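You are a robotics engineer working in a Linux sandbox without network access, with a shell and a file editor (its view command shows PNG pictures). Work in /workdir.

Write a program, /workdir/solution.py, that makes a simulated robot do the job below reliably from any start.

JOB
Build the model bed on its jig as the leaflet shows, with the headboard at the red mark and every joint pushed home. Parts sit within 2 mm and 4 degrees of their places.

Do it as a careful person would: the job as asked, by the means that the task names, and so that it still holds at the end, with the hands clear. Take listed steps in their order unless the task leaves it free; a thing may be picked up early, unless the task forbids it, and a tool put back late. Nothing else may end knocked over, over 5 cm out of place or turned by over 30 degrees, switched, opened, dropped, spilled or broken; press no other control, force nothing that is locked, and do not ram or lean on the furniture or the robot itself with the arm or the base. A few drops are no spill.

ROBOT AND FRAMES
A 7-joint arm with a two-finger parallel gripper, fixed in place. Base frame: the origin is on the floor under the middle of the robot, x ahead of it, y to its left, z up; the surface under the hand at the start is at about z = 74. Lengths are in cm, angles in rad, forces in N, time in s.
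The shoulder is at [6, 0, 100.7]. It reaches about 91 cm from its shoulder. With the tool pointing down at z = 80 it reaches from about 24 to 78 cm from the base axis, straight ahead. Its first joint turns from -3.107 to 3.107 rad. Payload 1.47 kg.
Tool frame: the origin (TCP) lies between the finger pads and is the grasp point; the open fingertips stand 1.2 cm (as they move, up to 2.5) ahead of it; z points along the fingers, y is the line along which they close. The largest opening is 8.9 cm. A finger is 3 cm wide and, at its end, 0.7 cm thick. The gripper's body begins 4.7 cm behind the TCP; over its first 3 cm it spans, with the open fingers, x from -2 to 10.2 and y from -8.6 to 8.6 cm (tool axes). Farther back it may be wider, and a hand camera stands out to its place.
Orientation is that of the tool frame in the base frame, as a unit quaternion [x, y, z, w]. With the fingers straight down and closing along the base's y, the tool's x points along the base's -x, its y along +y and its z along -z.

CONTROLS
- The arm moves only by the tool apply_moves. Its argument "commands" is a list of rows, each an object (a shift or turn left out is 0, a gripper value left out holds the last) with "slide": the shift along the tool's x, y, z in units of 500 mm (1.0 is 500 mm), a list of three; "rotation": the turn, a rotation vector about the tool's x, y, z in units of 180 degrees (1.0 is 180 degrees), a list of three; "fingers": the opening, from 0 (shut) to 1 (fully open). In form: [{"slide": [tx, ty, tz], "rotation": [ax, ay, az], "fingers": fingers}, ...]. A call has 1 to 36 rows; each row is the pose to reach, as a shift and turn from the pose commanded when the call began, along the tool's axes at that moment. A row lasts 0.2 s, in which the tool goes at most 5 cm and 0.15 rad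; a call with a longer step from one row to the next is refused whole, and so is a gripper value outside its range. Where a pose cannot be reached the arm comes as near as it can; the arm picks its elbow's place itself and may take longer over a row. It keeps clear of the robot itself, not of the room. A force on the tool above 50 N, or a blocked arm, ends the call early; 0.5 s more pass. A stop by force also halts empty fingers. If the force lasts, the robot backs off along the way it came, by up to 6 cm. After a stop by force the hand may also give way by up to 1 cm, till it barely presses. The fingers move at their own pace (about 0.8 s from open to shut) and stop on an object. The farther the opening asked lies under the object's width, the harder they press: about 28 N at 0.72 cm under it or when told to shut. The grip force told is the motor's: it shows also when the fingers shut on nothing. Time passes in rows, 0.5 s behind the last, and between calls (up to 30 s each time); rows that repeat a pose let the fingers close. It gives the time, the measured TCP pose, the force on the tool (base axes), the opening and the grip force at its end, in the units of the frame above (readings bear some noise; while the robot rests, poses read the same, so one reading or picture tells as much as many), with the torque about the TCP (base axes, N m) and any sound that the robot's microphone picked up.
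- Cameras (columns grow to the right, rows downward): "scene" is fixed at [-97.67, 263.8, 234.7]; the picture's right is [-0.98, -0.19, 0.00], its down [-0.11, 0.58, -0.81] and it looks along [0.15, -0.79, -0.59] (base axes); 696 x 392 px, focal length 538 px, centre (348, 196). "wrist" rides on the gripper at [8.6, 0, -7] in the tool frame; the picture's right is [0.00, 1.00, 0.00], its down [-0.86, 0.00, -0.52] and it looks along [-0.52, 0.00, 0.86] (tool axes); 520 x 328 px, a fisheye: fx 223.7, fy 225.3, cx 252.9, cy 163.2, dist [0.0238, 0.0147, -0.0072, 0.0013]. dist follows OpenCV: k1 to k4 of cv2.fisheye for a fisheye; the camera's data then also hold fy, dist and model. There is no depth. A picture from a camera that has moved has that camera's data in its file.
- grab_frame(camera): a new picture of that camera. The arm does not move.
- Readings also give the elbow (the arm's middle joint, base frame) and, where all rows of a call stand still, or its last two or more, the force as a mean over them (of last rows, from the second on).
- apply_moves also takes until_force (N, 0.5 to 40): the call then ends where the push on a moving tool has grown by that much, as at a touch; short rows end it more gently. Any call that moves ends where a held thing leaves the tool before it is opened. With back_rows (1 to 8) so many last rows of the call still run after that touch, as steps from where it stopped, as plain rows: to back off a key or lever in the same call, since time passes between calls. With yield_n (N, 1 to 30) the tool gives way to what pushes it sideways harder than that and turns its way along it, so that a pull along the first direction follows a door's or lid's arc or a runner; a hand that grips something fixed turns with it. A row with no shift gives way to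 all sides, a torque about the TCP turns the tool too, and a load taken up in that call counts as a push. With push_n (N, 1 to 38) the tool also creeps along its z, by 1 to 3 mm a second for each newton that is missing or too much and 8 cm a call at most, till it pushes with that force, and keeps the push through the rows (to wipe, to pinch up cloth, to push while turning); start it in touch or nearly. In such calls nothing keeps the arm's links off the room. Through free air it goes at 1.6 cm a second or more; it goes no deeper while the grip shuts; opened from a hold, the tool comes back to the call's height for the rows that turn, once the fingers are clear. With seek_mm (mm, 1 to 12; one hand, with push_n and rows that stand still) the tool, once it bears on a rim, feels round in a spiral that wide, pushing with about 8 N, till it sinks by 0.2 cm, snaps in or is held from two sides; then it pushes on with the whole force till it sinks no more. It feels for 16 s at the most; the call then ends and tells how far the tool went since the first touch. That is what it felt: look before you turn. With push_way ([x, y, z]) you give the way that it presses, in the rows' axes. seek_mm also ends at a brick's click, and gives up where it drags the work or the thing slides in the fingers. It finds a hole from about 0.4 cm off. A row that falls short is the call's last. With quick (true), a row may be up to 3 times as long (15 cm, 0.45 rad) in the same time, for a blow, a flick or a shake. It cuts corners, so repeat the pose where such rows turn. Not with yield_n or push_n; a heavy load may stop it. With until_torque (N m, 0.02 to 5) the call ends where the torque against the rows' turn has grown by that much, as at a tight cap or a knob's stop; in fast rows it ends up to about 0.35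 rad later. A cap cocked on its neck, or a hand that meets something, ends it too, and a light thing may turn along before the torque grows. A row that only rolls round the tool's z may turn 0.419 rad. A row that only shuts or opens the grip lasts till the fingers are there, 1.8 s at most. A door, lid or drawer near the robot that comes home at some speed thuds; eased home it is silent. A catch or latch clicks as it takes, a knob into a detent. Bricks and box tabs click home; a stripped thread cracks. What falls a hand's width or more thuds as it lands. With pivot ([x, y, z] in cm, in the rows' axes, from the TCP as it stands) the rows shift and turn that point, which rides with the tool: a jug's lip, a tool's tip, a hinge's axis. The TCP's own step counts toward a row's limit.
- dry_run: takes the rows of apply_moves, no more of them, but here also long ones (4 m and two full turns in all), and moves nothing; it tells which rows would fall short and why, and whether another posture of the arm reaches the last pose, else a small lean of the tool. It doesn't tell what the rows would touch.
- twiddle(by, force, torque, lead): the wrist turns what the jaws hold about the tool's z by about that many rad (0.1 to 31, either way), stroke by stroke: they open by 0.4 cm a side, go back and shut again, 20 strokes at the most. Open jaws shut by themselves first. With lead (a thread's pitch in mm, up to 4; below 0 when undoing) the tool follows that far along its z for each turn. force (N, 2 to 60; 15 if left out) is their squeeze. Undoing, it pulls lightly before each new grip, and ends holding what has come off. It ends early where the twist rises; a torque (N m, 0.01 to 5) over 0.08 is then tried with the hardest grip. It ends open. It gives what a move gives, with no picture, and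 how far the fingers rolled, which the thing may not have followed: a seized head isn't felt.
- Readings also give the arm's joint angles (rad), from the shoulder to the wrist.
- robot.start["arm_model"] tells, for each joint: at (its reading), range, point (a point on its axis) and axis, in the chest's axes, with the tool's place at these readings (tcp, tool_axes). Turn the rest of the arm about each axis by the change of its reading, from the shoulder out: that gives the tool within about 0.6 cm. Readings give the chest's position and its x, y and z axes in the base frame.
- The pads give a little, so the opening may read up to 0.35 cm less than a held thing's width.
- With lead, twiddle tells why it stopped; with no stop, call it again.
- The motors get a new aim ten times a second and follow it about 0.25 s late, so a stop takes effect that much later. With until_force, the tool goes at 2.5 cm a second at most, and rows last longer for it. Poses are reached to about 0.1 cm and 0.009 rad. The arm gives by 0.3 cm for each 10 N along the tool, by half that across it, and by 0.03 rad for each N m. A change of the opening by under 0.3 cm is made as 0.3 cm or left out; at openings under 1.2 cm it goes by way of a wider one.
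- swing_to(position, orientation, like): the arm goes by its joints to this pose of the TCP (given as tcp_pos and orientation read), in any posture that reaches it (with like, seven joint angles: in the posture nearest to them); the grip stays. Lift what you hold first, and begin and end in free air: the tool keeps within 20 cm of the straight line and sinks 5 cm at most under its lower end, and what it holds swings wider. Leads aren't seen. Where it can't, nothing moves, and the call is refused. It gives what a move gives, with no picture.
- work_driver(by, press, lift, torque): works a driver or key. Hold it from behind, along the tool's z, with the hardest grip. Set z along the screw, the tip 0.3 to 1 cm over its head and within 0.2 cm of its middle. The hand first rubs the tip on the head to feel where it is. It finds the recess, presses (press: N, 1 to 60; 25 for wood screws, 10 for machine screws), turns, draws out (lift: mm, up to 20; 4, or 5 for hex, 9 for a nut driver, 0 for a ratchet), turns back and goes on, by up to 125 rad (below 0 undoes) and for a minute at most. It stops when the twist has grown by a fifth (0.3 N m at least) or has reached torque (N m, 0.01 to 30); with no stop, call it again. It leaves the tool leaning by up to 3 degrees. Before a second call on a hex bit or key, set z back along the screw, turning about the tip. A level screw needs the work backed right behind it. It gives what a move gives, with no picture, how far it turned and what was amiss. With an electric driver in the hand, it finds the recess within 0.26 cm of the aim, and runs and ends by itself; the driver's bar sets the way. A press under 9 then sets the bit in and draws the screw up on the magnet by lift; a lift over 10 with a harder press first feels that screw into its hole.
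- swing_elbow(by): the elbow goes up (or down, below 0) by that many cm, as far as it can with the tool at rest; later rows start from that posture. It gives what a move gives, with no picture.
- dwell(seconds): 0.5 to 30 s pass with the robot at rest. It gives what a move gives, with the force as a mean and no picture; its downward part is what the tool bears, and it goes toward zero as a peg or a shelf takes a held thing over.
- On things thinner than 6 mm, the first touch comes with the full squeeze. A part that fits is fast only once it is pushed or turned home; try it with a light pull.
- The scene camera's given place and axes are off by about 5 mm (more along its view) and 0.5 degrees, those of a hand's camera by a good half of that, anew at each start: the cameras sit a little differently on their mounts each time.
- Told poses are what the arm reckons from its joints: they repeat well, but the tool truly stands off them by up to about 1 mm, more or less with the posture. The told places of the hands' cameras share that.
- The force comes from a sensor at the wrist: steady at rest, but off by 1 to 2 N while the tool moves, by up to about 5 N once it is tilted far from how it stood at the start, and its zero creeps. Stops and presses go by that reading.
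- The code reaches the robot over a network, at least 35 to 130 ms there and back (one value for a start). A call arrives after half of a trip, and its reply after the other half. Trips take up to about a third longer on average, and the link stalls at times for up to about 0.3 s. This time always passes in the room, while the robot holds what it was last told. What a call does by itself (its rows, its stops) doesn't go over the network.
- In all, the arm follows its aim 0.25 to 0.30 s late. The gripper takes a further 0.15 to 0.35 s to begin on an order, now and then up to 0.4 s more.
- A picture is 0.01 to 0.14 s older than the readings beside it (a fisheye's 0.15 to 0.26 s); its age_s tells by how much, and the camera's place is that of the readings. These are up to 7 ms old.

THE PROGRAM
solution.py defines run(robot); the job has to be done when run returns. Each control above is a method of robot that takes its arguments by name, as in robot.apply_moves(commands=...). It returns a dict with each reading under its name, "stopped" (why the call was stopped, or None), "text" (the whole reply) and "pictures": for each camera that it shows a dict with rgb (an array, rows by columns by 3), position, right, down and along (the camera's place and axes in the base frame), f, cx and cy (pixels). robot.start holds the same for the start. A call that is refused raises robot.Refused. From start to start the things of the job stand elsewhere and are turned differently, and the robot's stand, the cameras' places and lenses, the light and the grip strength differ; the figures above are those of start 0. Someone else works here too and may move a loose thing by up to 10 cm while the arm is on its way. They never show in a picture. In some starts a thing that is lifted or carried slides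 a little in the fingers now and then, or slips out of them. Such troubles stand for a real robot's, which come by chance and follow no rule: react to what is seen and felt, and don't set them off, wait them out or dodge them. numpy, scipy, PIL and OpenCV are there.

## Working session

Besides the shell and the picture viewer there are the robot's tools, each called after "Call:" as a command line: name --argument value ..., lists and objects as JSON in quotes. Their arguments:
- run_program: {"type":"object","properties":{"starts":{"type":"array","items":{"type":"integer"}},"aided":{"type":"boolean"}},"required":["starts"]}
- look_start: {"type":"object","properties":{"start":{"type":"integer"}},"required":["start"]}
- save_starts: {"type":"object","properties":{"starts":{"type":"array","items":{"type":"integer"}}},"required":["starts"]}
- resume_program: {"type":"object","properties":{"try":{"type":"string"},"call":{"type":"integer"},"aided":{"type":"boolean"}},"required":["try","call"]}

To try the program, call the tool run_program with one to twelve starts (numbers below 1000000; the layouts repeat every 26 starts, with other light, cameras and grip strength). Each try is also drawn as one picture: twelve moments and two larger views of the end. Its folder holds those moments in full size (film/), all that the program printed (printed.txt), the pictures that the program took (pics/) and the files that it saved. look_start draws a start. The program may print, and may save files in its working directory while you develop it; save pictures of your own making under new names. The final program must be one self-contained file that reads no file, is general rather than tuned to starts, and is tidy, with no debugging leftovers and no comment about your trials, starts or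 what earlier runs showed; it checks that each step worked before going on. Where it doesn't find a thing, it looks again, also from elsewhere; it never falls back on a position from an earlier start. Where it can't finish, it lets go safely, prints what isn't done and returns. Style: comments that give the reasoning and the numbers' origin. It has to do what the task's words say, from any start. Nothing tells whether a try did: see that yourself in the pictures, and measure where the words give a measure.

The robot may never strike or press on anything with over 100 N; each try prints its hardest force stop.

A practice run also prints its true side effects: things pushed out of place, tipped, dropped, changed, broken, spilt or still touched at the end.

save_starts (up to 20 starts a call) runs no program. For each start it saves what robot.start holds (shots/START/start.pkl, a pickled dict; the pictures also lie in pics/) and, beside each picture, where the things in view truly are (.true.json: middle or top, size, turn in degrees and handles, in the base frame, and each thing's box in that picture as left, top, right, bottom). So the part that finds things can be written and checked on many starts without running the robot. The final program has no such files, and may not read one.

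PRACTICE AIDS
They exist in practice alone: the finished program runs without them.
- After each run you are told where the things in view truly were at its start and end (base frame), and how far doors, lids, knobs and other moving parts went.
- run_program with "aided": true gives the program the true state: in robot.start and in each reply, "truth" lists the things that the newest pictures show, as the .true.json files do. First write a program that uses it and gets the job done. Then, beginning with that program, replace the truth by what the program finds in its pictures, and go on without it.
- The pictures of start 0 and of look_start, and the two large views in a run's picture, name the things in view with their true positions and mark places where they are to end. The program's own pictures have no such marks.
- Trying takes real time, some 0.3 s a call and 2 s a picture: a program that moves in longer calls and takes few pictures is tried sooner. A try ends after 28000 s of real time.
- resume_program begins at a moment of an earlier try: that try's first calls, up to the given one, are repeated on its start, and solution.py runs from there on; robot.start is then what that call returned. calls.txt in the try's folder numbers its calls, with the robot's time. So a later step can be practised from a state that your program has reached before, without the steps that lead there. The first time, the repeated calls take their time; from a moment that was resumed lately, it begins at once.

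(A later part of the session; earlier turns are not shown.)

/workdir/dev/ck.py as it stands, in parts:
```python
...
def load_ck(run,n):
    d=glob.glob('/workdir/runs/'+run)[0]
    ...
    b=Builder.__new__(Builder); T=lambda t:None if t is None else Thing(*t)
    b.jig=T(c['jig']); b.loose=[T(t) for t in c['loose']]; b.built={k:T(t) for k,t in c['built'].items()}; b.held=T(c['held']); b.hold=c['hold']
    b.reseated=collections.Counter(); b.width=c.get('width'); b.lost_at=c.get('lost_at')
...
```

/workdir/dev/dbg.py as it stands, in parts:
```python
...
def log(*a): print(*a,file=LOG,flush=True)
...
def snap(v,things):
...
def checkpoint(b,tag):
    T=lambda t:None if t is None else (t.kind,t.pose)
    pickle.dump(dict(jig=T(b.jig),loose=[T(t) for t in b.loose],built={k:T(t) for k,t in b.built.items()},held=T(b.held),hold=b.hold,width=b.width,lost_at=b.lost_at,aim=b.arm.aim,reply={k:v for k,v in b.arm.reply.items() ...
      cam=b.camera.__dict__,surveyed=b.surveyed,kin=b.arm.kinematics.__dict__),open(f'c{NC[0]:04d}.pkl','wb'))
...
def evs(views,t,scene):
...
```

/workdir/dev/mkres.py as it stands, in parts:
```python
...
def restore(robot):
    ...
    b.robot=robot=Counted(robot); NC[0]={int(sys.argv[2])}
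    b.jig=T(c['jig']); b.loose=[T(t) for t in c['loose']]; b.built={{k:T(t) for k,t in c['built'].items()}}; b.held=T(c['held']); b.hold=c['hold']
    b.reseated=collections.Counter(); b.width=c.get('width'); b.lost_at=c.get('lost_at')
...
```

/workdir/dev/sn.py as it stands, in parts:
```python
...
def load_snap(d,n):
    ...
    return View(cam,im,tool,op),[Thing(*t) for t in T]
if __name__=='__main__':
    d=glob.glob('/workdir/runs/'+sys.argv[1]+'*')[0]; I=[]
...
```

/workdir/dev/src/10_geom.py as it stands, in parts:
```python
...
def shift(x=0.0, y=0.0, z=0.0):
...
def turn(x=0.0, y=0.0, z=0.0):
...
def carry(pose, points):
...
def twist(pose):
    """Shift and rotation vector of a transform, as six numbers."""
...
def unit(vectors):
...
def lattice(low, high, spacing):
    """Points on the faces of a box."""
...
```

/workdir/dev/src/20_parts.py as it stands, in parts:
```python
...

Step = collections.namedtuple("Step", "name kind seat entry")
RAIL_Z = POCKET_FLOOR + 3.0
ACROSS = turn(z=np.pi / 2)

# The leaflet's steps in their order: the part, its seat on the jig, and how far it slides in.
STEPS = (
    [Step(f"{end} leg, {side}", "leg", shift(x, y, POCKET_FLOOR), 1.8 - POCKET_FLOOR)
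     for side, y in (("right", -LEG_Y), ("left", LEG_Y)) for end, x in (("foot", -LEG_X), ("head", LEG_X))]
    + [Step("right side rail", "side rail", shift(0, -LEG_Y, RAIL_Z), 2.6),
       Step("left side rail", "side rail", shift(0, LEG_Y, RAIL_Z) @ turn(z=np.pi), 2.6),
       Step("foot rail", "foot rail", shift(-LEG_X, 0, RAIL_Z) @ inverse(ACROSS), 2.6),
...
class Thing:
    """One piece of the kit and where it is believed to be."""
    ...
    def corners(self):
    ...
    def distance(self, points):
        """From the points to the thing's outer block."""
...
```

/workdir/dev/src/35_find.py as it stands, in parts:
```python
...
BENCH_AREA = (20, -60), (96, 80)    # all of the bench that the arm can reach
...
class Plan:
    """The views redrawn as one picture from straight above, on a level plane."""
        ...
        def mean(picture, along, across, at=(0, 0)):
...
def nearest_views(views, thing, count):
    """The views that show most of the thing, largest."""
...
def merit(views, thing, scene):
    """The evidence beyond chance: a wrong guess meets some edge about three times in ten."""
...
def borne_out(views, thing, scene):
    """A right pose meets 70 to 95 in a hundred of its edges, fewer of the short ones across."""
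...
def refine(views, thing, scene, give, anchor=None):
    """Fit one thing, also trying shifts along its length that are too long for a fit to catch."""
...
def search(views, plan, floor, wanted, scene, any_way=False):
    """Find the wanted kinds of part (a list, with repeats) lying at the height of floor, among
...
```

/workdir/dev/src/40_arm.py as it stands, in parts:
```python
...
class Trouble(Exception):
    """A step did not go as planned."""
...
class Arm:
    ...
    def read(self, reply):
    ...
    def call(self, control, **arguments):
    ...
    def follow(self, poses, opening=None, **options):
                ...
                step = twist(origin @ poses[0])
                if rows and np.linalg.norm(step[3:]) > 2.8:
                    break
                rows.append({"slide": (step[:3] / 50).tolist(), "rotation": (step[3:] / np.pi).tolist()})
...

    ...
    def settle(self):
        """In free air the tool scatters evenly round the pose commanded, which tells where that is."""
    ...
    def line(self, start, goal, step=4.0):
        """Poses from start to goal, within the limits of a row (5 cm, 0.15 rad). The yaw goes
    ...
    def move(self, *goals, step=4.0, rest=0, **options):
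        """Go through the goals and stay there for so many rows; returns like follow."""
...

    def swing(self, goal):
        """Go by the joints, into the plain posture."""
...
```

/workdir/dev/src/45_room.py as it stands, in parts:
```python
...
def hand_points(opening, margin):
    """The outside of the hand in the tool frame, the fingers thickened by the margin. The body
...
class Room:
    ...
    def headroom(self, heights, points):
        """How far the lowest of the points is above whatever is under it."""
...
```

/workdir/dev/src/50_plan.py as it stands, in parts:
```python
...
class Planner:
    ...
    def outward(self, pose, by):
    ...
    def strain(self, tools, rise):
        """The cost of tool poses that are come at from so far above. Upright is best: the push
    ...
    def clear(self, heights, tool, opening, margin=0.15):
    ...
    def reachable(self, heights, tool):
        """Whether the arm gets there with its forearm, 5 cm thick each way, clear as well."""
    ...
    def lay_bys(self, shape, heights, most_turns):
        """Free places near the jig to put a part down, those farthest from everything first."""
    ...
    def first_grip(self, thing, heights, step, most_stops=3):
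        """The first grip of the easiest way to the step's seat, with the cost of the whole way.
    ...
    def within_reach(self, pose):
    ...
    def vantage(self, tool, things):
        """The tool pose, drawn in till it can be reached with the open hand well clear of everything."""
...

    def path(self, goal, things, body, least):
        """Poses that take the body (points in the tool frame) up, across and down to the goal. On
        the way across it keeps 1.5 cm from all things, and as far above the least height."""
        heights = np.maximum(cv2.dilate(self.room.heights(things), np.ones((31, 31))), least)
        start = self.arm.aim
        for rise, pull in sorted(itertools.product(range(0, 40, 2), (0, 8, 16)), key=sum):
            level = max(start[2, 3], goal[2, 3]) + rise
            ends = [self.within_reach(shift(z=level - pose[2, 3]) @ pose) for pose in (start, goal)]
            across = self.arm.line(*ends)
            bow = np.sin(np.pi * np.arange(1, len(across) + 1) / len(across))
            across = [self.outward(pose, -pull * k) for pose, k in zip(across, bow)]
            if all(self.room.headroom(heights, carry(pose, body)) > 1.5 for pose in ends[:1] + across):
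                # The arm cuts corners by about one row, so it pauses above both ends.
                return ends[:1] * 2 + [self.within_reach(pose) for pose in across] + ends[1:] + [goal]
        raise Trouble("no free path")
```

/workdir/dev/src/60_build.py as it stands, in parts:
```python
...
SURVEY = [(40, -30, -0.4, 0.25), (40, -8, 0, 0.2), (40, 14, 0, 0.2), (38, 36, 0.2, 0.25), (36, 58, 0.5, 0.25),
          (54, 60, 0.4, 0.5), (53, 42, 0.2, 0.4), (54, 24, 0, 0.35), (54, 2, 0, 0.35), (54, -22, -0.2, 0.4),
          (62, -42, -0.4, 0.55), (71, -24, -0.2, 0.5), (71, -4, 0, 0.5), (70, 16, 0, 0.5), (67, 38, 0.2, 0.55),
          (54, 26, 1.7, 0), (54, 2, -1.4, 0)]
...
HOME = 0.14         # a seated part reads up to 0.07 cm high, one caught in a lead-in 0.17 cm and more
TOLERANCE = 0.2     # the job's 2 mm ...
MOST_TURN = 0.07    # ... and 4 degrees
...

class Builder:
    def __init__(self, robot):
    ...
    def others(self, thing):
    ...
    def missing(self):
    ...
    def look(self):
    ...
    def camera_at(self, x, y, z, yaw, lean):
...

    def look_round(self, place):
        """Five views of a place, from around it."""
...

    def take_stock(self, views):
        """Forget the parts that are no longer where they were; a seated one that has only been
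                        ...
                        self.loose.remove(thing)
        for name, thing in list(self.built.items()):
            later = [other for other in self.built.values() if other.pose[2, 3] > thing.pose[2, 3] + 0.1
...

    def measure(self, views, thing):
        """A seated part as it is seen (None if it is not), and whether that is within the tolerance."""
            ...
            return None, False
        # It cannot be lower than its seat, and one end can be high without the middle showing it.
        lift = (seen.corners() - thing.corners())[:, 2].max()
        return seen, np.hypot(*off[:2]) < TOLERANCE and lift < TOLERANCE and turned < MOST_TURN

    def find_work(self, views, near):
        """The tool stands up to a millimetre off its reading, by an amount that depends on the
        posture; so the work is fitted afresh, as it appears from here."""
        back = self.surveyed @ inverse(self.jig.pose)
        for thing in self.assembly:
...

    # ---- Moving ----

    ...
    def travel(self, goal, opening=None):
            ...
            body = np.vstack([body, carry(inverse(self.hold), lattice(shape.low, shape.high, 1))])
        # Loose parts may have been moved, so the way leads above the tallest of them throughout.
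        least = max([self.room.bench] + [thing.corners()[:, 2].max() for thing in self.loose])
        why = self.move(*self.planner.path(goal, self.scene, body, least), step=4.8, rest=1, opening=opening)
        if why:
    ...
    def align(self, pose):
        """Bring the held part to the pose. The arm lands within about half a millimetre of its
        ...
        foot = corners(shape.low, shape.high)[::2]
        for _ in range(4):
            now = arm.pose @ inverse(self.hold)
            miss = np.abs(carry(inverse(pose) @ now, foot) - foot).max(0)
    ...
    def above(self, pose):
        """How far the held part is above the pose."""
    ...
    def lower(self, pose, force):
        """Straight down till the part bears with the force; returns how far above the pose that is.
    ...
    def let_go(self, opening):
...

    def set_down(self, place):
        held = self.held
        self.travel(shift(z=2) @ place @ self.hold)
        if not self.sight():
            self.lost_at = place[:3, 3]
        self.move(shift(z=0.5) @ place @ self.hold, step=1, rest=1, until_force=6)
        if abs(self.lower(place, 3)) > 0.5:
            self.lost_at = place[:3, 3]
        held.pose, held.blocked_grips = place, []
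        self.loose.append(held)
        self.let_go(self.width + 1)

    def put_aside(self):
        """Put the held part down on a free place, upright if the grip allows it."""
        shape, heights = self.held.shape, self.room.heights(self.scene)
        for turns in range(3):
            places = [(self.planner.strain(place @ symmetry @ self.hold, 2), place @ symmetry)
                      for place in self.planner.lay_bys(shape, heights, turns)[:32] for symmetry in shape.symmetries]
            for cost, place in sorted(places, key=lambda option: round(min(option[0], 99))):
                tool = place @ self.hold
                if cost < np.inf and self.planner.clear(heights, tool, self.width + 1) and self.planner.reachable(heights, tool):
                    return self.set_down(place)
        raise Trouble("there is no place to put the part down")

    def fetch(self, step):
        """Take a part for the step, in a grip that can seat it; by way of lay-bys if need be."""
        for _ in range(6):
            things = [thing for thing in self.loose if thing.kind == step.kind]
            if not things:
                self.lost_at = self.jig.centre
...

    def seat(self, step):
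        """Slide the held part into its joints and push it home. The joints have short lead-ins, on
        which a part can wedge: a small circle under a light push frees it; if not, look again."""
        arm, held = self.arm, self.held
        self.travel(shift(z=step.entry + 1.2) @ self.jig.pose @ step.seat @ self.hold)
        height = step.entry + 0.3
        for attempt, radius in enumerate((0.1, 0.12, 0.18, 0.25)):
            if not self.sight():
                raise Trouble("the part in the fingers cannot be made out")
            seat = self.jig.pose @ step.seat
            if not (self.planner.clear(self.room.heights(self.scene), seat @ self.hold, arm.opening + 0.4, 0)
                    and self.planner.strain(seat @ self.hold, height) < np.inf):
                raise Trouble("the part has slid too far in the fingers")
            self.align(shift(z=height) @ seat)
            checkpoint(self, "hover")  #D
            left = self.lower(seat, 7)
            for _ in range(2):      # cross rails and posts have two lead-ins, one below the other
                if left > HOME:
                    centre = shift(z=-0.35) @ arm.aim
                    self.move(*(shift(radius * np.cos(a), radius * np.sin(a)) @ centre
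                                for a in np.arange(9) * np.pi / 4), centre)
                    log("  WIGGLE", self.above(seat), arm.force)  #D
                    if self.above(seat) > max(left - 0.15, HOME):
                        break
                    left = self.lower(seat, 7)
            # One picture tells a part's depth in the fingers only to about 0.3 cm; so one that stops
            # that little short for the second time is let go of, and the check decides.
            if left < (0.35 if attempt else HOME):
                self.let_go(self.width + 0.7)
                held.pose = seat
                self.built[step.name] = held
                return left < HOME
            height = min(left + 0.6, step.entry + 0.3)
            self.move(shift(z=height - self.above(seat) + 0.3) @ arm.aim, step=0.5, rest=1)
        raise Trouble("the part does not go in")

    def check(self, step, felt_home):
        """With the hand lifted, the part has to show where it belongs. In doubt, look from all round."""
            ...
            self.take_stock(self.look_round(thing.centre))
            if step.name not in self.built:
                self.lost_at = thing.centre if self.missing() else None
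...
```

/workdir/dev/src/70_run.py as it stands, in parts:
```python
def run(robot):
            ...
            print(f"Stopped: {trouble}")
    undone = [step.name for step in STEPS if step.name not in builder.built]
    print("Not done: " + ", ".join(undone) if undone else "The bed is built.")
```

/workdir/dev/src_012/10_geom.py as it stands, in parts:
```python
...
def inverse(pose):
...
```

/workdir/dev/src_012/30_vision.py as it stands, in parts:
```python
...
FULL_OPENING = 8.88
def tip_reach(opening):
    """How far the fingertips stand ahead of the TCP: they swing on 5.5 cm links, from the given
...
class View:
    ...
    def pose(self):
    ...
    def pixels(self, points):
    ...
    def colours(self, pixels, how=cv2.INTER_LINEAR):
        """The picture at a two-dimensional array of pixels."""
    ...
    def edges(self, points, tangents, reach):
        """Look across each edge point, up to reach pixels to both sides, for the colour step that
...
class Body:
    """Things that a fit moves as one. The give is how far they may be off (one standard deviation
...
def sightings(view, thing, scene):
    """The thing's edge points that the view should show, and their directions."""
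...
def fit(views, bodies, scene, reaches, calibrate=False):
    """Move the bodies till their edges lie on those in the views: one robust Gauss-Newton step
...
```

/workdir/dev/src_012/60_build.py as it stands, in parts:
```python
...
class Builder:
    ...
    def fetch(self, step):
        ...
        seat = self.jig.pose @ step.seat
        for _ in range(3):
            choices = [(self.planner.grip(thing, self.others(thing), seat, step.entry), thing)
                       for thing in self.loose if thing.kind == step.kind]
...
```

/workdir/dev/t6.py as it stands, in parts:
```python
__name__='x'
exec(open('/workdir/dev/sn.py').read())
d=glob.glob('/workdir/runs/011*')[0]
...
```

Call:
resume_program --try "015_start1" --call 183

```text
start 1: the program ran to its end; ended at 429 s after 88 calls; force stops 0; side effects: bed foot is still touched; picture: runs/016_start1/film.png
truly, at the start (base frame, cm): model leg middle [40.3, 42.3, 76.8], turned 160.0 degrees; model leg middle [36.4, 56.6, 76.8], turned -178.0 degrees; model leg middle [37.5, -3.2, 76.8], turned 68.0 degrees; model leg middle [36.3, -15.1, 76.8], turned 165.0 degrees; long side rail middle [38.5, 17.5, 75.3], turned 92.0 degrees; long side rail middle [43.8, 19.6, 75.3], turned -86.0 degrees; foot rail middle [56.1, -0.8, 75.3], turned -6.0 degrees; notched head rail middle [70.1, 36.6, 75.3], turned -4.0 degrees; centre beam middle [57.5, -5.2, 74.7], turned -1.0 degrees; model slat middle [62.8, -10.0, 74.5], turned 3.0 degrees; model slat middle [59.3, -15.1, 74.5], turned -4.0 degrees; model slat middle [56.4, -22.6, 74.5], turned -1.0 degrees; model slat middle [57.9, -27.6, 74.5], turned -180.0 degrees; model slat middle [66.0, 60.5, 74.5], turned 4.0 degrees;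 forked post middle [42.8, 52.6, 75.0], turned -8.0 degrees; forked post middle [44.0, -17.2, 75.0], turned -10.0 degrees
truly, at the end (base frame, cm): model leg middle [67.3, 29.0, 77.8], turned 90.0 degrees; model leg middle [50.3, 29.0, 77.8], turned 90.0 degrees; model leg middle [67.3, 6.0, 77.8], turned 90.0 degrees; model leg middle [50.3, 6.0, 77.8], turned 180.0 degrees; long side rail middle [67.3, 17.5, 79.3], turned 90.0 degrees; long side rail middle [50.3, 17.5, 79.3], turned -90.0 degrees; foot rail middle [58.5, 6.0, 81.5], turned 0.0 degrees; notched head rail middle [70.1, 36.6, 75.3], turned -4.0 degrees; centre beam middle [57.5, -5.2, 74.7], turned -1.0 degrees; model slat middle [62.8, -10.0, 74.5], turned 3.0 degrees; model slat middle [59.3, -15.1, 74.5], turned -4.0 degrees; model slat middle [56.4, -22.6, 74.5], turned -1.0 degrees; model slat middle [57.9, -27.6, 74.5], turned -180.0 degrees; model slat middle [66.0, 60.5, 74.5], turned 4.0 degrees; forked post middle [42.8, 52.6, 75.0], turned -8.0 degrees; forked post middle [44.0, -17.2, 75.0], turned -10.0 degrees
```

```bash
cd /workdir && grep -v "^  align\|^  lower" runs/016_start1/log.txt | cut -c1-330
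```

```text
profile 0.2 [ 0.16  -0.005  1.145] [ 0.006 -0.005  0.002] [ 0.3 -0.1  0.8] 301.2 stopped in row 5: the force on the tool changed by
profile 0.1 [ 0.174 -0.043  1.125] [-0.    -0.003  0.   ] [-0.1 -0.2  0.2] 305.2 stopped in row 6: the force on the tool changed by
profile 0 [-0.002 -0.023  1.036] [-0.    -0.001  0.   ] [-0.5 -0.5  0.4] 309.1 stopped in row 6: the force on the tool changed by
profile -0.1 [-0.072  0.027  0.996] [-0.    -0.001  0.   ] [-0.2 -0.6  0.2] 313.2 stopped in row 6: the force on the tool changed by
profile -0.2 [-0.156  0.017 -0.185] [-0.    -0.003  0.   ] [-0.6 -0.2  0.5] 318.2 stopped in row 11: the force on the tool changed b
profile -0.3 [-0.262  0.017 -0.204] [-0.    -0.001  0.   ] [-0.7 -0.2  1.3] 323.8 stopped in row 11: the force on the tool changed b
profile -0.4 [-0.312 -0.023  0.916] [-0.    -0.001  0.   ] [ 0.8 -0.1 -0.2] 328.6 stopped in row 7: the force on the tool changed by
profile -0.5 [-0.34  -0.007  1.035] [ 0.002 -0.005  0.   ] [ 0.8 -0.1  0.7] 333.7 stopped in row 6: the force on the tool changed by
yield1 0.05 start [-0.085  0.034  0.917] [ 0.002  0.003 -0.002] [-0.6 -0.6 -0.7] 338.9 stopped in row 6: the force on the tool changed by
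  -> [-0.198  0.008 -0.242] [-0.     0.007 -0.004] [0.8 0.1 5.1] 342.5 
clock: 342.5
tcp_pos: [58.91, 6.11, 81.04]
orientation: [1.0, 0.002, -0.009, 0.001]
contact_force: [0.8, 0.1, 5.1]
mean force: [-1.45, -0.47, 4.55]
torque: [0.12, -0.19, -0.02]
grip_width: 1.19
finger_force: 28.0
joint angles: [0.534, 0.468, -0.454, 1.946, 0.278, 0.806, -0.08]
elbow: [22.21, 6.89, 1
yield1 -0.42 start [-0.276 -0.025  0.955] [-0.004 -0.003 -0.002] [ 0.2  0.1 -0.1] 347.3 stopped in row 7: the force on the tool changed by
  -> [-0.256  0.004 -0.255] [ 0.002 -0.003 -0.002] [1.1 0.8 6.5] 350.9 
clock: 350.9
tcp_pos: [58.82, 6.1, 81.03]
orientation: [1.0, 0.003, -0.004, 0.0]
contact_force: [1.1, 0.8, 6.5]
mean force: [0.36, -0.03, 5.18]
torque: [0.02, 0.1, 0.0]
grip_width: 1.19
finger_force: 27.7
joint angles: [0.527, 0.457, -0.443, 1.962, 0.272, 0.787, -0.077]
elbow: [21.99, 6.7, 124.9]
jo
yield3 0.05 start [-0.026 -0.022  0.915] [-0.    -0.003 -0.004] [-0.3 -0.2  0.1] 358.6 stopped in row 6: the force on the tool changed by
  -> [-0.056  0.007  0.875] [-0.    -0.003 -0.002] [-2.2 -0.7  6.7] 362.2 
clock: 362.2
tcp_pos: [59.02, 6.11, 82.16]
orientation: [1.0, 0.003, -0.004, 0.001]
contact_force: [-2.2, -0.7, 6.7]
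mean force: [-2.9, -0.63, 7.23]
torque: [0.04, 0.1, 0.04]
grip_width: 1.19
finger_force: 27.9
joint angles: [0.525, 0.442, -0.445, 1.948, 0.255, 0.817, -0.065]
elbow: [21.71, 6.5, 125
yield3 -0.42 start [-0.386 -0.002  1.035] [-0.    -0.003 -0.004] [ 0.3 -0.4  0.5] 366.3 stopped in row 5: the force on the tool changed by
  -> [-0.346  0.008  1.035] [-0.    -0.003 -0.004] [-2.  -0.6  8.8] 370.0 
clock: 370.0
tcp_pos: [58.73, 6.11, 82.32]
orientation: [1.0, 0.002, -0.004, 0.001]
contact_force: [-2.0, -0.6, 8.8]
mean force: [-1.67, -0.56, 7.37]
torque: [0.03, 0.19, 0.01]
grip_width: 1.19
finger_force: 27.8
joint angles: [0.525, 0.431, -0.443, 1.958, 0.248, 0.815, -0.059]
elbow: [21.39, 6.3, 1
seek 0.05 start [0.078 0.006 1.026] [-0.    -0.001  0.002] [-0.4  0.4 -0.1] 373.8 stopped in row 5: the force on the tool changed by
  -> [-0.118 -0.026 -0.282] [ 0.002  0.007 -0.002] [-0.8 -0.4  2.2] 379.6 stopped in row 3: it sank and bears again, or is h
clock: 379.6
tcp_pos: [58.99, 6.07, 81.0]
orientation: [1.0, 0.003, -0.009, 0.0]
contact_force: [-0.8, -0.4, 2.2]
mean force: [-2.99, 0.35, 5.92]
torque: [0.06, 0.15, 0.0]
grip_width: 1.19
finger_force: 28.1
joint angles: [0.504, 0.464, -0.422, 1.946, 0.26, 0.801, -0.07]
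elbow: [22.3, 6.51, 124.81]
joints allow a turn about the tool's z of: [3.665, -3.84]
the tool went since the first touch: [-0.1
seek -0.42 start [-0.435  0.007  1.007] [-0.     0.003 -0.002] [-0.1 -0.1  0.9] 384.5 stopped in row 6: the force on the tool changed by
  -> [-0.261 -0.034 -0.311] [ 0.006  0.011 -0.002] [1.  0.1 0.7] 389.3 stopped in row 3: it sank and bears again, or is h
clock: 389.3
tcp_pos: [58.86, 6.05, 80.97]
orientation: [1.0, 0.003, -0.011, -0.002]
contact_force: [1.0, 0.1, 0.7]
mean force: [-0.78, -0.2, 5.37]
torque: [0.0, -0.15, 0.0]
grip_width: 1.19
finger_force: 27.8
joint angles: [0.492, 0.461, -0.41, 1.946, 0.257, 0.806, -0.07]
elbow: [22.3, 6.41, 124.81]
joints allow a turn about the tool's z of: [3.665, -3.84]
the tool went since the first touch: [0.
slide 0.05 start [0.091 0.031 0.976] [-0.002  0.001 -0.002] [-0.1 -0.3  0.4] 395.0 stopped in row 6: the force on the tool changed by
  press [0.111 0.031 0.976] [-0.002  0.001 -0.002] [-1.7 -0.5  3.9] 396.0 
  (0.15, 0) [0.211 0.031 0.966] [-0.002  0.001 -0.002] [-1.3 -0.4  3.6] 397.0 
  (0, 0) [0.171 0.041 0.966] [-0.002  0.001 -0.002] [ 1.  -0.2  3.1] 398.1 
  (0, 0.15) [0.171 0.051 0.966] [-0.002  0.001 -0.002] [ 0.4 -1.4  3.3] 399.1 
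  (0, 0) [0.171 0.051 0.966] [-0.002  0.001 -0.002] [ 0.4 -0.2  3.1] 400.1 
  (-0.15, 0) [0.098 0.051 0.956] [-0.002 -0.001 -0.002] [ 1.1 -0.2  3.3] 401.2 
  (0, 0) [0.108 0.051 0.956] [-0.002 -0.001 -0.002] [-1.3 -0.1  4.4] 402.2 
  (0, -0.15) [0.128 0.007 0.946] [-0.    -0.001 -0.002] [-0.6  1.7  4. ] 403.2 
  (0, 0) [0.138 0.011 0.956] [-0.002 -0.001 -0.004] [-1.3 -0.1  4.3] 404.2 
  (0.25, 0) [0.351 0.011 0.946] [-0.002  0.001 -0.004] [-1.6 -0.1  3.7] 405.3 
  (0, 0) [0.158 0.001 0.936] [-0.002 -0.001 -0.004] [ 0.9 -0.3  3.9] 406.3 
  (-0.25, 0) [-0.175  0.045  0.707] [-0.004  0.003 -0.002] [ 0.3  0.  -0.4] 407.4 
  (0, 0) [0.075 0.025 0.717] [-0.004  0.003 -0.002] [-0.9  0.1  0.2] 408.4 
slide -0.42 start [-0.386 -0.013  0.855] [ 0.006 -0.003 -0.004] [ 0.4  0.  -0.5] 413.9 stopped in row 7: the force on the tool changed by
  press [-0.353  0.007  0.674] [ 0.006 -0.007 -0.004] [ 1.1 -0.2  0.7] 414.9 
  (0.15, 0) [-0.312 -0.003  0.516] [ 0.006 -0.001 -0.004] [-0.2 -0.1 -0.4] 415.9 
  (0, 0) [-0.39  -0.023  0.595] [ 0.006 -0.005 -0.004] [ 1.2 -0.4 -0.4] 417.0 
  (0, 0.15) [-0.376  0.157  0.595] [ 0.006 -0.003 -0.004] [ 1.  -1.8 -0.2] 418.0 
  (0, 0) [-0.396  0.057  0.575] [ 0.006 -0.003 -0.004] [ 0.9  0.  -0.7] 419.0 
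  (-0.15, 0) [-0.54   0.037  0.595] [ 0.006 -0.005 -0.004] [ 1.1  0.1 -0.2] 420.1 
  (0, 0) [-0.476  0.037  0.575] [ 0.006 -0.003 -0.004] [ 0.4  0.2 -0.5] 421.1 
  (0, -0.15) [-0.426 -0.087  0.575] [ 0.008 -0.003 -0.004] [ 0.5  1.  -0.4] 422.1 
  (0, 0) [-0.396 -0.013  0.565] [ 0.006 -0.003 -0.004] [ 0.5 -0.4 -0.7] 423.2 
  (0.25, 0) [-0.186  0.077  0.535] [ 0.006 -0.003 -0.004] [ 0.1 -0.6 -0.4] 424.2 
  (0, 0) [-0.37   0.013  0.575] [ 0.008 -0.005 -0.004] [ 0.7  0.3 -0.5] 425.2 
  (-0.25, 0) [-0.65   0.037  0.605] [ 0.006 -0.005 -0.004] [ 1.1 -0.6 -0.1] 426.3 
  (0, 0) [-0.426  0.027  0.565] [ 0.006 -0.003 -0.004] [ 0.5  0.  -1. ] 427.3 
```

```bash
cd /workdir
for s in 1 4 5 8 10 12; do echo start $s; grep "measure leg 1\|measure side rail 1" runs/015_start$s/log.txt | awk '{print}' | sed 's/ ev.*//' | tr '\n' ';' | sed 's/  measure //g'; echo; done
cat dev/common.py
cat > dev/t.tmp.py <<'E'
exec(open('/workdir/dev/sn.py').read().split("if __name__")[0])
for s in (1,4,5,8,10,12):
  d=f'/workdir/runs/015_start{s}'
  out=[]
  for gamma in (1,2.2):
    R=[]
    for n in range(1,30):
        v,T=load_snap(d,n)
        v.image=(255*(v.image/255)**gamma).astype(np.float32)
        for t in T:
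            if t.kind=='jig' or t.distance(v.pose[:3,3])>25: continue
            p,tg=sightings(v,t,T)
            if len(p)<60: continue
            fit([v],[Body([t],(.3,.3,.001,.001,.001,.03))],T,(3,2,2))
            p,tg=sightings(v,t,T)
            f,off,cl=v.edges(p,tg,2)
            px=v.pixels(p); al=unit(v.pixels(p+.01*tg)-px); ac=al[:,::-1]*(-1,1)
            a=v.colours((f+1.5*ac)[None])[0].sum(1); b=v.colours((f-1.5*ac)[None])[0].sum(1)
            c=(a-b)/(a+b)*(2/(1+gamma))
            ok=(cl>.9)&(abs(off)<1.2)
            R.append(np.c_[c,off][ok])
    R=np.vstack(R); 
    out.append([ (np.sign(R[m,0])*R[m,1]).mean() for m in ((abs(R[:,0])>lo)&(abs(R[:,0])<hi) for lo,hi in ((.03,.1),(.1,.2),(.2,1)))]+[R[:,1].std()])
  print(s,np.array(out[0]),np.array(out[1]))
E
python3 dev/t.tmp.py
```

```text
start 1
leg 1 [-0.029  0.008 -0.121] 0.018;leg 1 [-0.062  0.002 -0.159] 0.013;leg 1 [-0.067  0.007 -0.143] 0.010;leg 1 [-0.051  0.003 -0.112] 0.008;side rail 1 [0.011 0.035 0.012] 0.015;side rail 1 [-0.014  0.009  0.008] 0.006;
start 4
leg 1 [-0.088  0.021 -0.22 ] 0.024;leg 1 [-0.132 -0.005 -0.289] 0.013;leg 1 [-0.083  0.013 -0.199] 0.003;leg 1 [-0.093 -0.017 -0.261] 0.011;side rail 1 [ 0.003  0.007 -0.041] 0.009;side rail 1 [ 0.003  0.017 -0.013] 0.007;
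start 5
leg 1 [-0.01   0.009 -0.13 ] 0.009;leg 1 [-0.069 -0.008 -0.154] 0.009;leg 1 [-0.039  0.024 -0.135] 0.010;leg 1 [-0.045 -0.009 -0.141] 0.010;side rail 1 [ 0.042  0.039 -0.05 ] 0.022;side rail 1 [-0.008 -0.043 -0.059] 0.006;
start 8
leg 1 [-0.047 -0.007 -0.138] 0.010;leg 1 [-0.061  0.01  -0.162] 0.017;leg 1 [-0.053  0.009 -0.162] 0.009;leg 1 [-0.081  0.004 -0.174] 0.013;side rail 1 [ 0.021  0.001 -0.005] 0.015;side rail 1 [-0.005  0.01  -0.003] 0.007;
start 10
leg 1 [-0.028 -0.    -0.083] 0.010;leg 1 [-0.08   0.013 -0.191] 0.015;leg 1 [-0.048 -0.002 -0.135] 0.004;leg 1 [-0.05   0.019 -0.151] 0.018;side rail 1 [-0.    -0.022 -0.006] 0.013;side rail 1 [ 0.008  0.009 -0.023] 0.003;
start 12
leg 1 [-0.054 -0.01  -0.175] 0.005;leg 1 [-0.091 -0.008 -0.226] 0.010;leg 1 [-0.03   0.009 -0.11 ] 0.013;leg 1 [-0.087 -0.007 -0.172] 0.008;side rail 1 [ 0.014  0.008 -0.007] 0.011;side rail 1 [-0.001 -0.077 -0.008] 0.003;
import glob,pickle,json,time,sys,os
for f in sorted(glob.glob('/workdir/dev/src/*.py')): exec(compile(open(f).read(),f,'exec'))
log=print; snap=checkpoint=dump=lambda *a:None
def evs(views,t,scene):
    f,e=evidence(views,t,scene); return f'ev {f[0]:.0f}/{e[0]:.0f} {f[1]:.0f}/{e[1]:.0f}'
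np.set_printoptions(precision=3,suppress=True,linewidth=170)
def toolof(r): return frame(Rotation.from_quat(r['orientation']).as_matrix(),r['tcp_pos'])
def load_survey(s,run='*'):
    D=pickle.load(open(sorted(glob.glob(f'/workdir/runs/{run}_start{s}/survey.pkl'))[-1],'rb'))
    if isinstance(D[0][0],dict):
        cam=Camera(D[0][0],toolof(D[0][1]))
        return cam,[View(cam,p['rgb'],toolof(r),r['grip_width']) for p,r in D]
    d=sorted(glob.glob(f'/workdir/runs/{run}_start{s}/survey.pkl'))[-1][:-11]
    c=pickle.load(open(sorted(glob.glob(d+'/c0*.pkl'))[0],'rb'))
    cam=Camera.__new__(Camera); cam.__dict__.update(c['cam'])
    return cam,[View(cam,im,tool,8.88) for im,tool in D]
def draw(v,things,scene=None,sc=2,mask=False,col=(255,0,0)):
    im=v.image[...,::-1].clip(0,255).astype(np.uint8).copy()
    if mask: im[~v.free]=im[~v.free]//2+np.array([0,90,0],np.uint8)
    im=cv2.resize(im,None,fx=sc,fy=sc,interpolation=cv2.INTER_CUBIC)
    for t in things:
        P,_=sightings(v,t,scene or things)
        for u in (v.pixels(P)+.5)*sc-.5: cv2.circle(im,tuple(np.round(u*16).astype(int)),10,col,-1,cv2.LINE_AA,4)
    return im
def sheet(T,n,f='/workdir/dev/a.png'):
    T=list(T)
    while len(T)%n: T.append(T[0]*0)
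    cv2.imwrite(f,np.vstack([np.hstack(T[i:i+n]) for i in range(0,len(T),n)]))
NM={'model leg':'leg','long side rail':'side rail','foot rail':'foot rail','notched head rail':'head rail','centre beam':'beam','model slat':'slat','forked post':'post','cherry plank':'cherry plank','dark plank':'dark plank'}
def truth(s):
    T={}
    for c in ('scene','wrist'):
        for q in json.load(open(f'/workdir/shots/{s}/pics/000_{c}.true.json'))['things']: T[tuple(q['centre'])]=q
    return list(T.values())
def errs(s,F):
    E=[]
    for q in truth(s):
        c=[f for f in F if f.kind==NM.get(q['name'])]
        if not c: continue
        f=min(c,key=lambda f:np.linalg.norm(f.centre-q['centre']))
        E.append(f.centre-q['centre'])
    return np.mean(E,0),np.std(E,0)
1 [ 0.129  0.056 -0.069  0.358] [0.222 0.223 0.175 0.382]
4 [ 0.077 -0.027 -0.131  0.408] [0.118 0.106 0.157 0.406]
5 [ 0.08   0.103 -0.051  0.384] [0.248 0.21  0.123 0.393]
8 [ 0.044  0.075 -0.039  0.396] [0.126 0.149 0.141 0.406]
10 [ 0.102  0.077 -0.022  0.36 ] [0.101 0.173 0.147 0.381]
12 [ 0.136  0.056 -0.056  0.373] [0.238 0.191 0.151 0.394]
```

```bash
cd /workdir && python3 - <<'E'
def sub(f,a,b,n=1):
    p='/workdir/dev/src/'+f; s=open(p).read(); assert s.count(a)>=1,(f,a); open(p,'w').write(s.replace(a,b) if n==0 else s.replace(a,b,n))
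# arm: call limits, feel
sub('40_arm.py','''                if rows and np.linalg.norm(step[3:]) > 2.8:
''','''                if rows and (np.linalg.norm(step[3:]) > 2.8 or np.linalg.norm(step[:3]) > 140):
''')
sub('40_arm.py','''    def swing(self, goal):''','''    def feel_round(self):
        """Under a light push straight down, spiral out by up to 4 mm till what is held sinks."""
        self.call("apply_moves", commands=[{}] * 3, push_n=8, seek_mm=4, push_way=(-self.aim[2, :3]).tolist())
        self.aim = self.pose.copy()

    def swing(self, goal):''')
p='/workdir/dev/src/50_plan.py'; s=open(p).read()
i=s.index('    def path(self')
s=s[:i]+'''    def path(self, goal, things, body, least):
        """Poses that take the body (points in the tool frame) up, across and down to the goal. The
        way across keeps 2 cm from all things and from the least height, but runs no higher than
        it has to: a part that slips then has only a short way to fall."""
        heights = np.maximum(cv2.dilate(self.room.heights(things), np.ones((31, 31))), least)
        start = self.arm.aim
        straight = [start] + self.arm.line(start, goal, 3)
        bow = np.sin(np.linspace(0, np.pi, len(straight)))

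        def lifted(pose, level):
            return self.within_reach(shift(z=level - pose[2, 3]) @ pose)

        ways = []
        for pull in (0, 8, 16):     # a bow towards the robot leads round what stands at the back
            across = [self.outward(pose, -pull * share) for pose, share in zip(straight, bow)]
            levels = np.full(len(across), min(start[2, 3], goal[2, 3]))
            levels[[0, -1]] = start[2, 3], goal[2, 3]
            # The arm cuts corners by about one row, so a pose needs the room of its neighbours too.
            steps = np.abs(np.subtract.outer(*[np.arange(len(across))] * 2))
            for _ in range(40):
                smooth = (levels - 3 * np.maximum(steps - 1, 0)).max(1)
                poses = [lifted(pose, level) for pose, level in zip(across, smooth)]
                short = np.array([2 - self.room.headroom(heights, carry(pose, body)) for pose in poses])
                if short.max() < 0.01:
                    ways.append((smooth.max() + pull / 2, poses))
                    break
                levels = np.where(short > 0, smooth + np.minimum(short, 2), levels)
        if not ways:
            raise Trouble("no free path")
        poses = min(ways, key=lambda way: way[0])[1]
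        return poses[:1] + poses + poses[-1:] + [goal]
'''
open(p,'w').write(s)

p='/workdir/dev/src/60_build.py'; s=open(p).read()
def cut(s,a,b,new):
    i=s.index(a); j=s.index(b,i); return s[:i]+new+s[j:]
s=cut(s,'    def look_round(self','    def take_stock','''    def look_from(self, spot, height):
        """A view from so high over the spot, or from as near to that as the arm can go: it cannot
        fold up closer than 34 cm to its shoulder, and leans the hand out for far spots."""
        kinematics = self.arm.kinematics
        bearing, radius = kinematics.bearing(spot), max(34, np.linalg.norm(spot - kinematics.shoulder[:2]))
        x, y = kinematics.shoulder[:2] + radius * np.array([np.cos(bearing), np.sin(bearing)])
        tool = self.camera_at(x, y, self.room.bench + height, bearing / 2, 0.3 if radius < 56 else 0.5)
        self.travel(self.planner.vantage(tool, self.scene), FULL_OPENING)
        view = self.look()
        snap(view, self.scene)  #D
        return view

    def look_round(self, place):
        return [self.look_from(place[:2] + aside, 24) for aside in ((-3, -9), (7, -6), (7, 6), (-3, 9), (-9, 0))]

    def find_again(self):
        """Look round the place where a part went missing, then farther and farther from it,
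        till all parts are accounted for."""
        place = self.lost_at
        views = self.look_round(place)
        spots = sorted((np.array(spot[:2]) for spot in SURVEY), key=lambda spot: np.linalg.norm(spot - place[:2]))
        for more in ([], spots[:6], spots[6:]):
            views += [self.look_from(spot, 28) for spot in sorted(more, key=self.arm.kinematics.bearing)]
            self.take_stock(views)
            if self.missing():
                plan = Plan(views, *BENCH_AREA, self.room.bench + 0.7)
                self.loose += search(views, plan, self.room.bench, self.missing(), self.scene, any_way=True)
            log(" find again", place, self.missing())  #D
            if not self.missing():
                break
        self.lost_at = None

''')
s=cut(s,'        for name, thing in list(self.built.items()):','    def measure(','''        for step, thing in reversed(list(self.built.items())):
            # A step that has been built on is not taken back; from afar, 2 mm cannot be told.
            near = [view for view in nearest_views(views, thing, 5) if thing.distance(view.pose[:3, 3]) < 28]
            if self.built_on(step) or len(near) < 3 or self.reseated[step] == 3:
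                continue
            self.find_work(near, thing.centre)
            seen, right = self.measure(near, thing)
            if not right:
                log("  UNSEATED", step.name)  #D
                self.reseated[step] += 1
                del self.built[step]
                self.loose += [seen] * bool(seen)

    def built_on(self, step):
        thing = self.built[step]
        later = [self.built[other] for other in STEPS[STEPS.index(step) + 1:] if other in self.built]
        return any(thing.distance(carry(other.pose, other.shape.points)).min() < 0.1 for other in later)

''')
s=s.replace('''        # It cannot be lower than its seat, and one end can be high without the middle showing it.
        lift = (seen.corners() - thing.corners())[:, 2].max()
        return seen, np.hypot(*off[:2]) < TOLERANCE and lift < TOLERANCE and turned < MOST_TURN
''','''        # It cannot be lower than its seat, and one end can be high without the middle showing it.
        lift = (seen.corners() - thing.corners())[:, 2].max()
        within = np.hypot(*off[:2]) < TOLERANCE and lift < TOLERANCE and turned < MOST_TURN
        return seen, within or merit(views, seen, scene) < merit(views, thing, self.scene)
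''')
s=cut(s,'        back = self.surveyed @','    # ---- Moving','''        self.jig.pose = self.surveyed
        for step, thing in self.built.items():
            thing.pose = self.surveyed @ step.seat
        body = Body(self.assembly, (0.15, 0.15, 0.1, 0.002, 0.002, 0.004), shift(*near))
        fit(views, [body], self.scene + [self.held] * bool(self.held), (6, 4, 3, 2, 2, 2))
        self.work = body.moved  #D

    def sight(self):
        """Find the held part and the work in one picture. Says whether the part was made out.
        One picture tells the part's distance only to about 0.3 cm, so it is taken to sit as it
        was gripped unless it has clearly slid."""
        view, held, tool = self.look(), self.held, self.arm.pose
        pads = tool @ shift(z=tip_reach(self.arm.opening) - 1)
        expected = held.pose = tool @ inverse(self.hold)
        fit([view], [Body([held], (0.06, 0.08, 0.03, 0.01, 0.005, 0.005), pads)], [held], (8, 6, 4, 3, 2, 2))
        steady, guesses = borne_out([view], held, [held]), []
        for tilt, sink in [(0, 0)] if steady else itertools.product(np.arange(-6, 7) * 0.12, (0, 0.6, 1.2)):
            guess = Thing(held.kind, shift(z=-sink) @ pads @ turn(y=tilt) @ inverse(pads) @ expected)
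            refine([view], guess, [guess], (0.5, 0.08, 0.4, 0.01, 0.08, 0.005), pads)
            guesses.append((merit([view], guess, [guess]), guess.pose))
        score, pose = max(guesses, key=lambda guess: guess[0])
        change = twist(inverse(pads) @ pose @ inverse(held.pose) @ pads)
        log("  free", change[[0, 2, 4]], f"gain {score - merit([view], held, [held]):.1f}", steady)  #D
        if not steady or (slid(change) and score > merit([view], held, [held]) + 3):
            log("  SLID")  #D
            held.pose = pose
        self.find_work([view], held.centre)
        snap(view, self.assembly + [held])  #D
        log("  hand", twist(inverse(pads) @ held.pose @ inverse(expected) @ pads), "work", self.work[:3], evs([view], held, [held]))  #D
        if not borne_out([view], held, [held]):
            return False
        self.hold = inverse(held.pose) @ tool
        return True

''')
s=s.replace('''class Builder:''','''def slid(change):
    """Whether a change of a part's pose in the fingers is more than a picture can be off."""
    return np.linalg.norm(change[:3]) > 0.3 or np.linalg.norm(change[3:]) > 0.035


class Builder:''')
s=s.replace('''        # Loose parts may have been moved, so the way leads above the tallest of them throughout.
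        least = max([self.room.bench] + [thing.corners()[:, 2].max() for thing in self.loose])
''','''        # Loose parts may have been moved, so the empty hand stays above the tallest of them throughout.
        least = max([self.room.bench] + [thing.corners()[:, 2].max() for thing in self.loose if not self.held])
''')
s=s.replace('''        for _ in range(4):
            now = arm.pose @ inverse(self.hold)''','''        for _ in range(3):
            now = arm.pose @ inverse(self.hold)''')
s=cut(s,'    def set_down(','    def fetch(','''    def set_down(self, place):
        held, planned = self.held, self.hold
        self.travel(shift(z=2.5) @ place @ self.hold)
        if not self.sight():
            self.lost_at = place[:3, 3]
        elif slid(twist(inverse(planned) @ self.hold)):
            raise Trouble("the part has slid in the fingers")
        touched = self.move(shift(z=0.5) @ place @ self.hold, step=0.5, rest=1, until_force=6)
        if touched or abs(self.lower(place, 3)) > 0.5:
            self.lost_at = place[:3, 3]
        held.pose, held.blocked_grips = place, []
        self.loose.append(held)
        self.let_go(self.width + 1)

    def put_aside(self):
        """Put the held part down on a free place: upright if the grip allows it, and with the
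        fingers clear of the bench if it can be."""
        shape, heights, planner = self.held.shape, self.room.heights(self.scene), self.planner
        for gap, turns in itertools.product((0, 2), range(3)):
            places = [place @ symmetry for place in planner.lay_bys(shape, heights, turns)[:32]
                      for symmetry in shape.symmetries]
            for place in sorted(places, key=lambda place: np.round(planner.strain(place @ self.hold, 2))):
                tool = shift(z=gap) @ place @ self.hold
                if (planner.strain(tool, 2) < np.inf and planner.clear(heights, tool, self.width + 1)
                        and planner.reachable(heights, tool)):
                    return self.set_down(place)
        raise Trouble("there is no place to put the part down")

''')
s=cut(s,'    def seat(','    def check(','''    def seat(self, step):
        """Slide the held part into its joints and push it home. They have hardly any play, so a
        part that bears on a rim feels its way in; if that fails, it is lifted and sighted anew."""
        arm, held = self.arm, self.held
        self.travel(shift(z=step.entry + 2) @ self.jig.pose @ step.seat @ self.hold)
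        height = step.entry + 0.3
        for attempt in range(4):
            if not self.sight():
                raise Trouble("the part in the fingers cannot be made out")
            seat = self.jig.pose @ step.seat
            if not (self.planner.clear(self.room.heights(self.scene), shift(z=0.4) @ seat @ self.hold, arm.opening, 0)
                    and self.planner.strain(seat @ self.hold, height) < np.inf):
                raise Trouble("the part has slid too far in the fingers")
            self.align(shift(z=height) @ seat)
            checkpoint(self, "hover")  #D
            left = self.lower(seat, 7)
            for _ in range(2):      # cross rails and posts meet two rims, one below the other
                if left > HOME:
                    arm.feel_round()
                    log("  SEEK", twist(inverse(seat) @ arm.pose @ inverse(self.hold)), arm.force, arm.reply["clock"], arm.reply["stopped"])  #D
                    stuck = self.above(seat) > left - 0.15
                    left = self.lower(seat, 7)
                    if stuck:
                        break
            # A part may have slid a little unseen; so one that stops only that much short for the
            # second time is let go of, and the check decides.
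            if left < (0.35 if attempt else HOME):
                self.let_go(self.width + 0.7)
                held.pose = seat
                self.built[step] = held
                return left < HOME
            height = min(left + 0.6, step.entry + 0.3)
            self.move(shift(z=height - self.above(seat) + 0.3) @ arm.aim, step=0.5, rest=1)
            arm.settle()
        raise Trouble("the part does not go in")

''')
s=s.replace('self.built[step.name]','self.built[step]').replace('step.name not in self.built','step not in self.built')
open(p,'w').write(s)
sub('70_run.py','step.name not in builder.built','step not in builder.built')
sub('20_parts.py','''Step = collections.namedtuple("Step", "name kind seat entry")
''','''class Step:
    """A step of the leaflet: the part, its seat on the jig, and how far it slides in."""

    def __init__(self, name, kind, seat, entry):
        self.name, self.kind, self.seat, self.entry = name, kind, seat, entry


''')
sub('20_parts.py','''# The leaflet's steps in their order: the part, its seat on the jig, and how far it slides in.
''','')
sub('20_parts.py','f"{end} leg, {side}"','f"{side} {end} leg"')
p='/workdir/dev/dbg.py'; s=open(p).read(); s=s.replace("built={k:T(t) for","built={k.name:T(t) for"); open(p,'w').write(s)
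p='/workdir/dev/ck.py'; s=open(p).read(); s=s.replace("b.built={k:T(t) for k,t in c['built'].items()}","b.built={STEPS[i]:T(t) for i,t in enumerate(c['built'].values())} if any(',' in k for k in c['built']) else {next(q for q in STEPS if q.name==k):T(t) for k,t in c['built'].items()}"); open(p,'w').write(s)
p='/workdir/dev/mkres.py'; s=open(p).read(); s=s.replace("b.built={{k:T(t) for k,t in c['built'].items()}}","b.built={{next(q for q in STEPS if q.name==k):T(t) for k,t in c['built'].items()}}"); open(p,'w').write(s)
E
dev/mk.sh dev/dbg.py
cat > dev/t.tmp.py <<'E'
exec(open('/workdir/dev/ck.py').read())
b=load_ck('015_start5',37+0) if os.path.exists('/workdir/runs/015_start5/c0037.pkl') else None
for step in (STEPS[0],STEPS[3],STEPS[4],STEPS[9],STEPS[16]):
    th=[t for t in b.loose if t.kind==step.kind][0]; H=b.room.heights(b.others(th))
    g=b.planner.first_grip(th,H,step,1)
    b.arm.aim=g.part@g.hold
    goal=(shift(z=step.entry+2)@b.jig.pose@step.seat if g.goal is None else shift(z=2.5)@g.goal)@g.hold
    body=np.vstack([hand_points(round(g.width,1),0),carry(inverse(g.hold),lattice(th.shape.low,th.shape.high,1))])
    t=time.time(); P=b.planner.path(goal,b.others(th),body,b.room.bench); 
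    print(step.name,round(time.time()-t,2),th.centre,[round(float(Thing(th.kind,p@inverse(g.hold)).corners()[:,2].min()-74),1) for p in P])
E
python3 dev/t.tmp.py
```

```text
right foot leg 0.04 [46.316 36.917 76.686] [4.7, 4.7, 7.5, 7.5, 7.5, 7.5, 7.5, 7.5, 4.5, 3.7, 3.7, 3.7, 3.7, 3.7, 3.7, 3.7, 3.7, 3.7, 3.7, 3.7, 3.7, 3.7]
left head leg 0.02 [46.316 36.917 76.686] [5.1, 5.1, 7.5, 7.5, 7.5, 7.5, 7.5, 7.5, 5.1, 3.7, 3.7, 3.7]
right side rail 0.04 [46.541 10.266 75.186] [1.9, 1.9, 4.5, 4.5, 4.5, 4.5, 4.5, 4.5, 4.5, 4.5, 4.5, 4.5, 4.5, 4.5, 4.5, 4.5, 4.5, 4.5, 4.5, 3.7, 3.7, 3.7, 5.5, 8.5, 8.5, 8.5, 8.5]
slat 1 0.02 [ 67.936 -24.232  74.385] [2.9, 2.9, 2.9, 3.3, 3.9, 4.5, 4.5, 4.5, 5.5, 8.5, 8.5, 8.5, 8.5]
plank 1 0.02 [70.416 30.104 75.082] [4.5, 4.5, 4.5, 5.3, 8.3, 11.3, 14.3, 17.3, 17.3, 17.3, 17.3]
```

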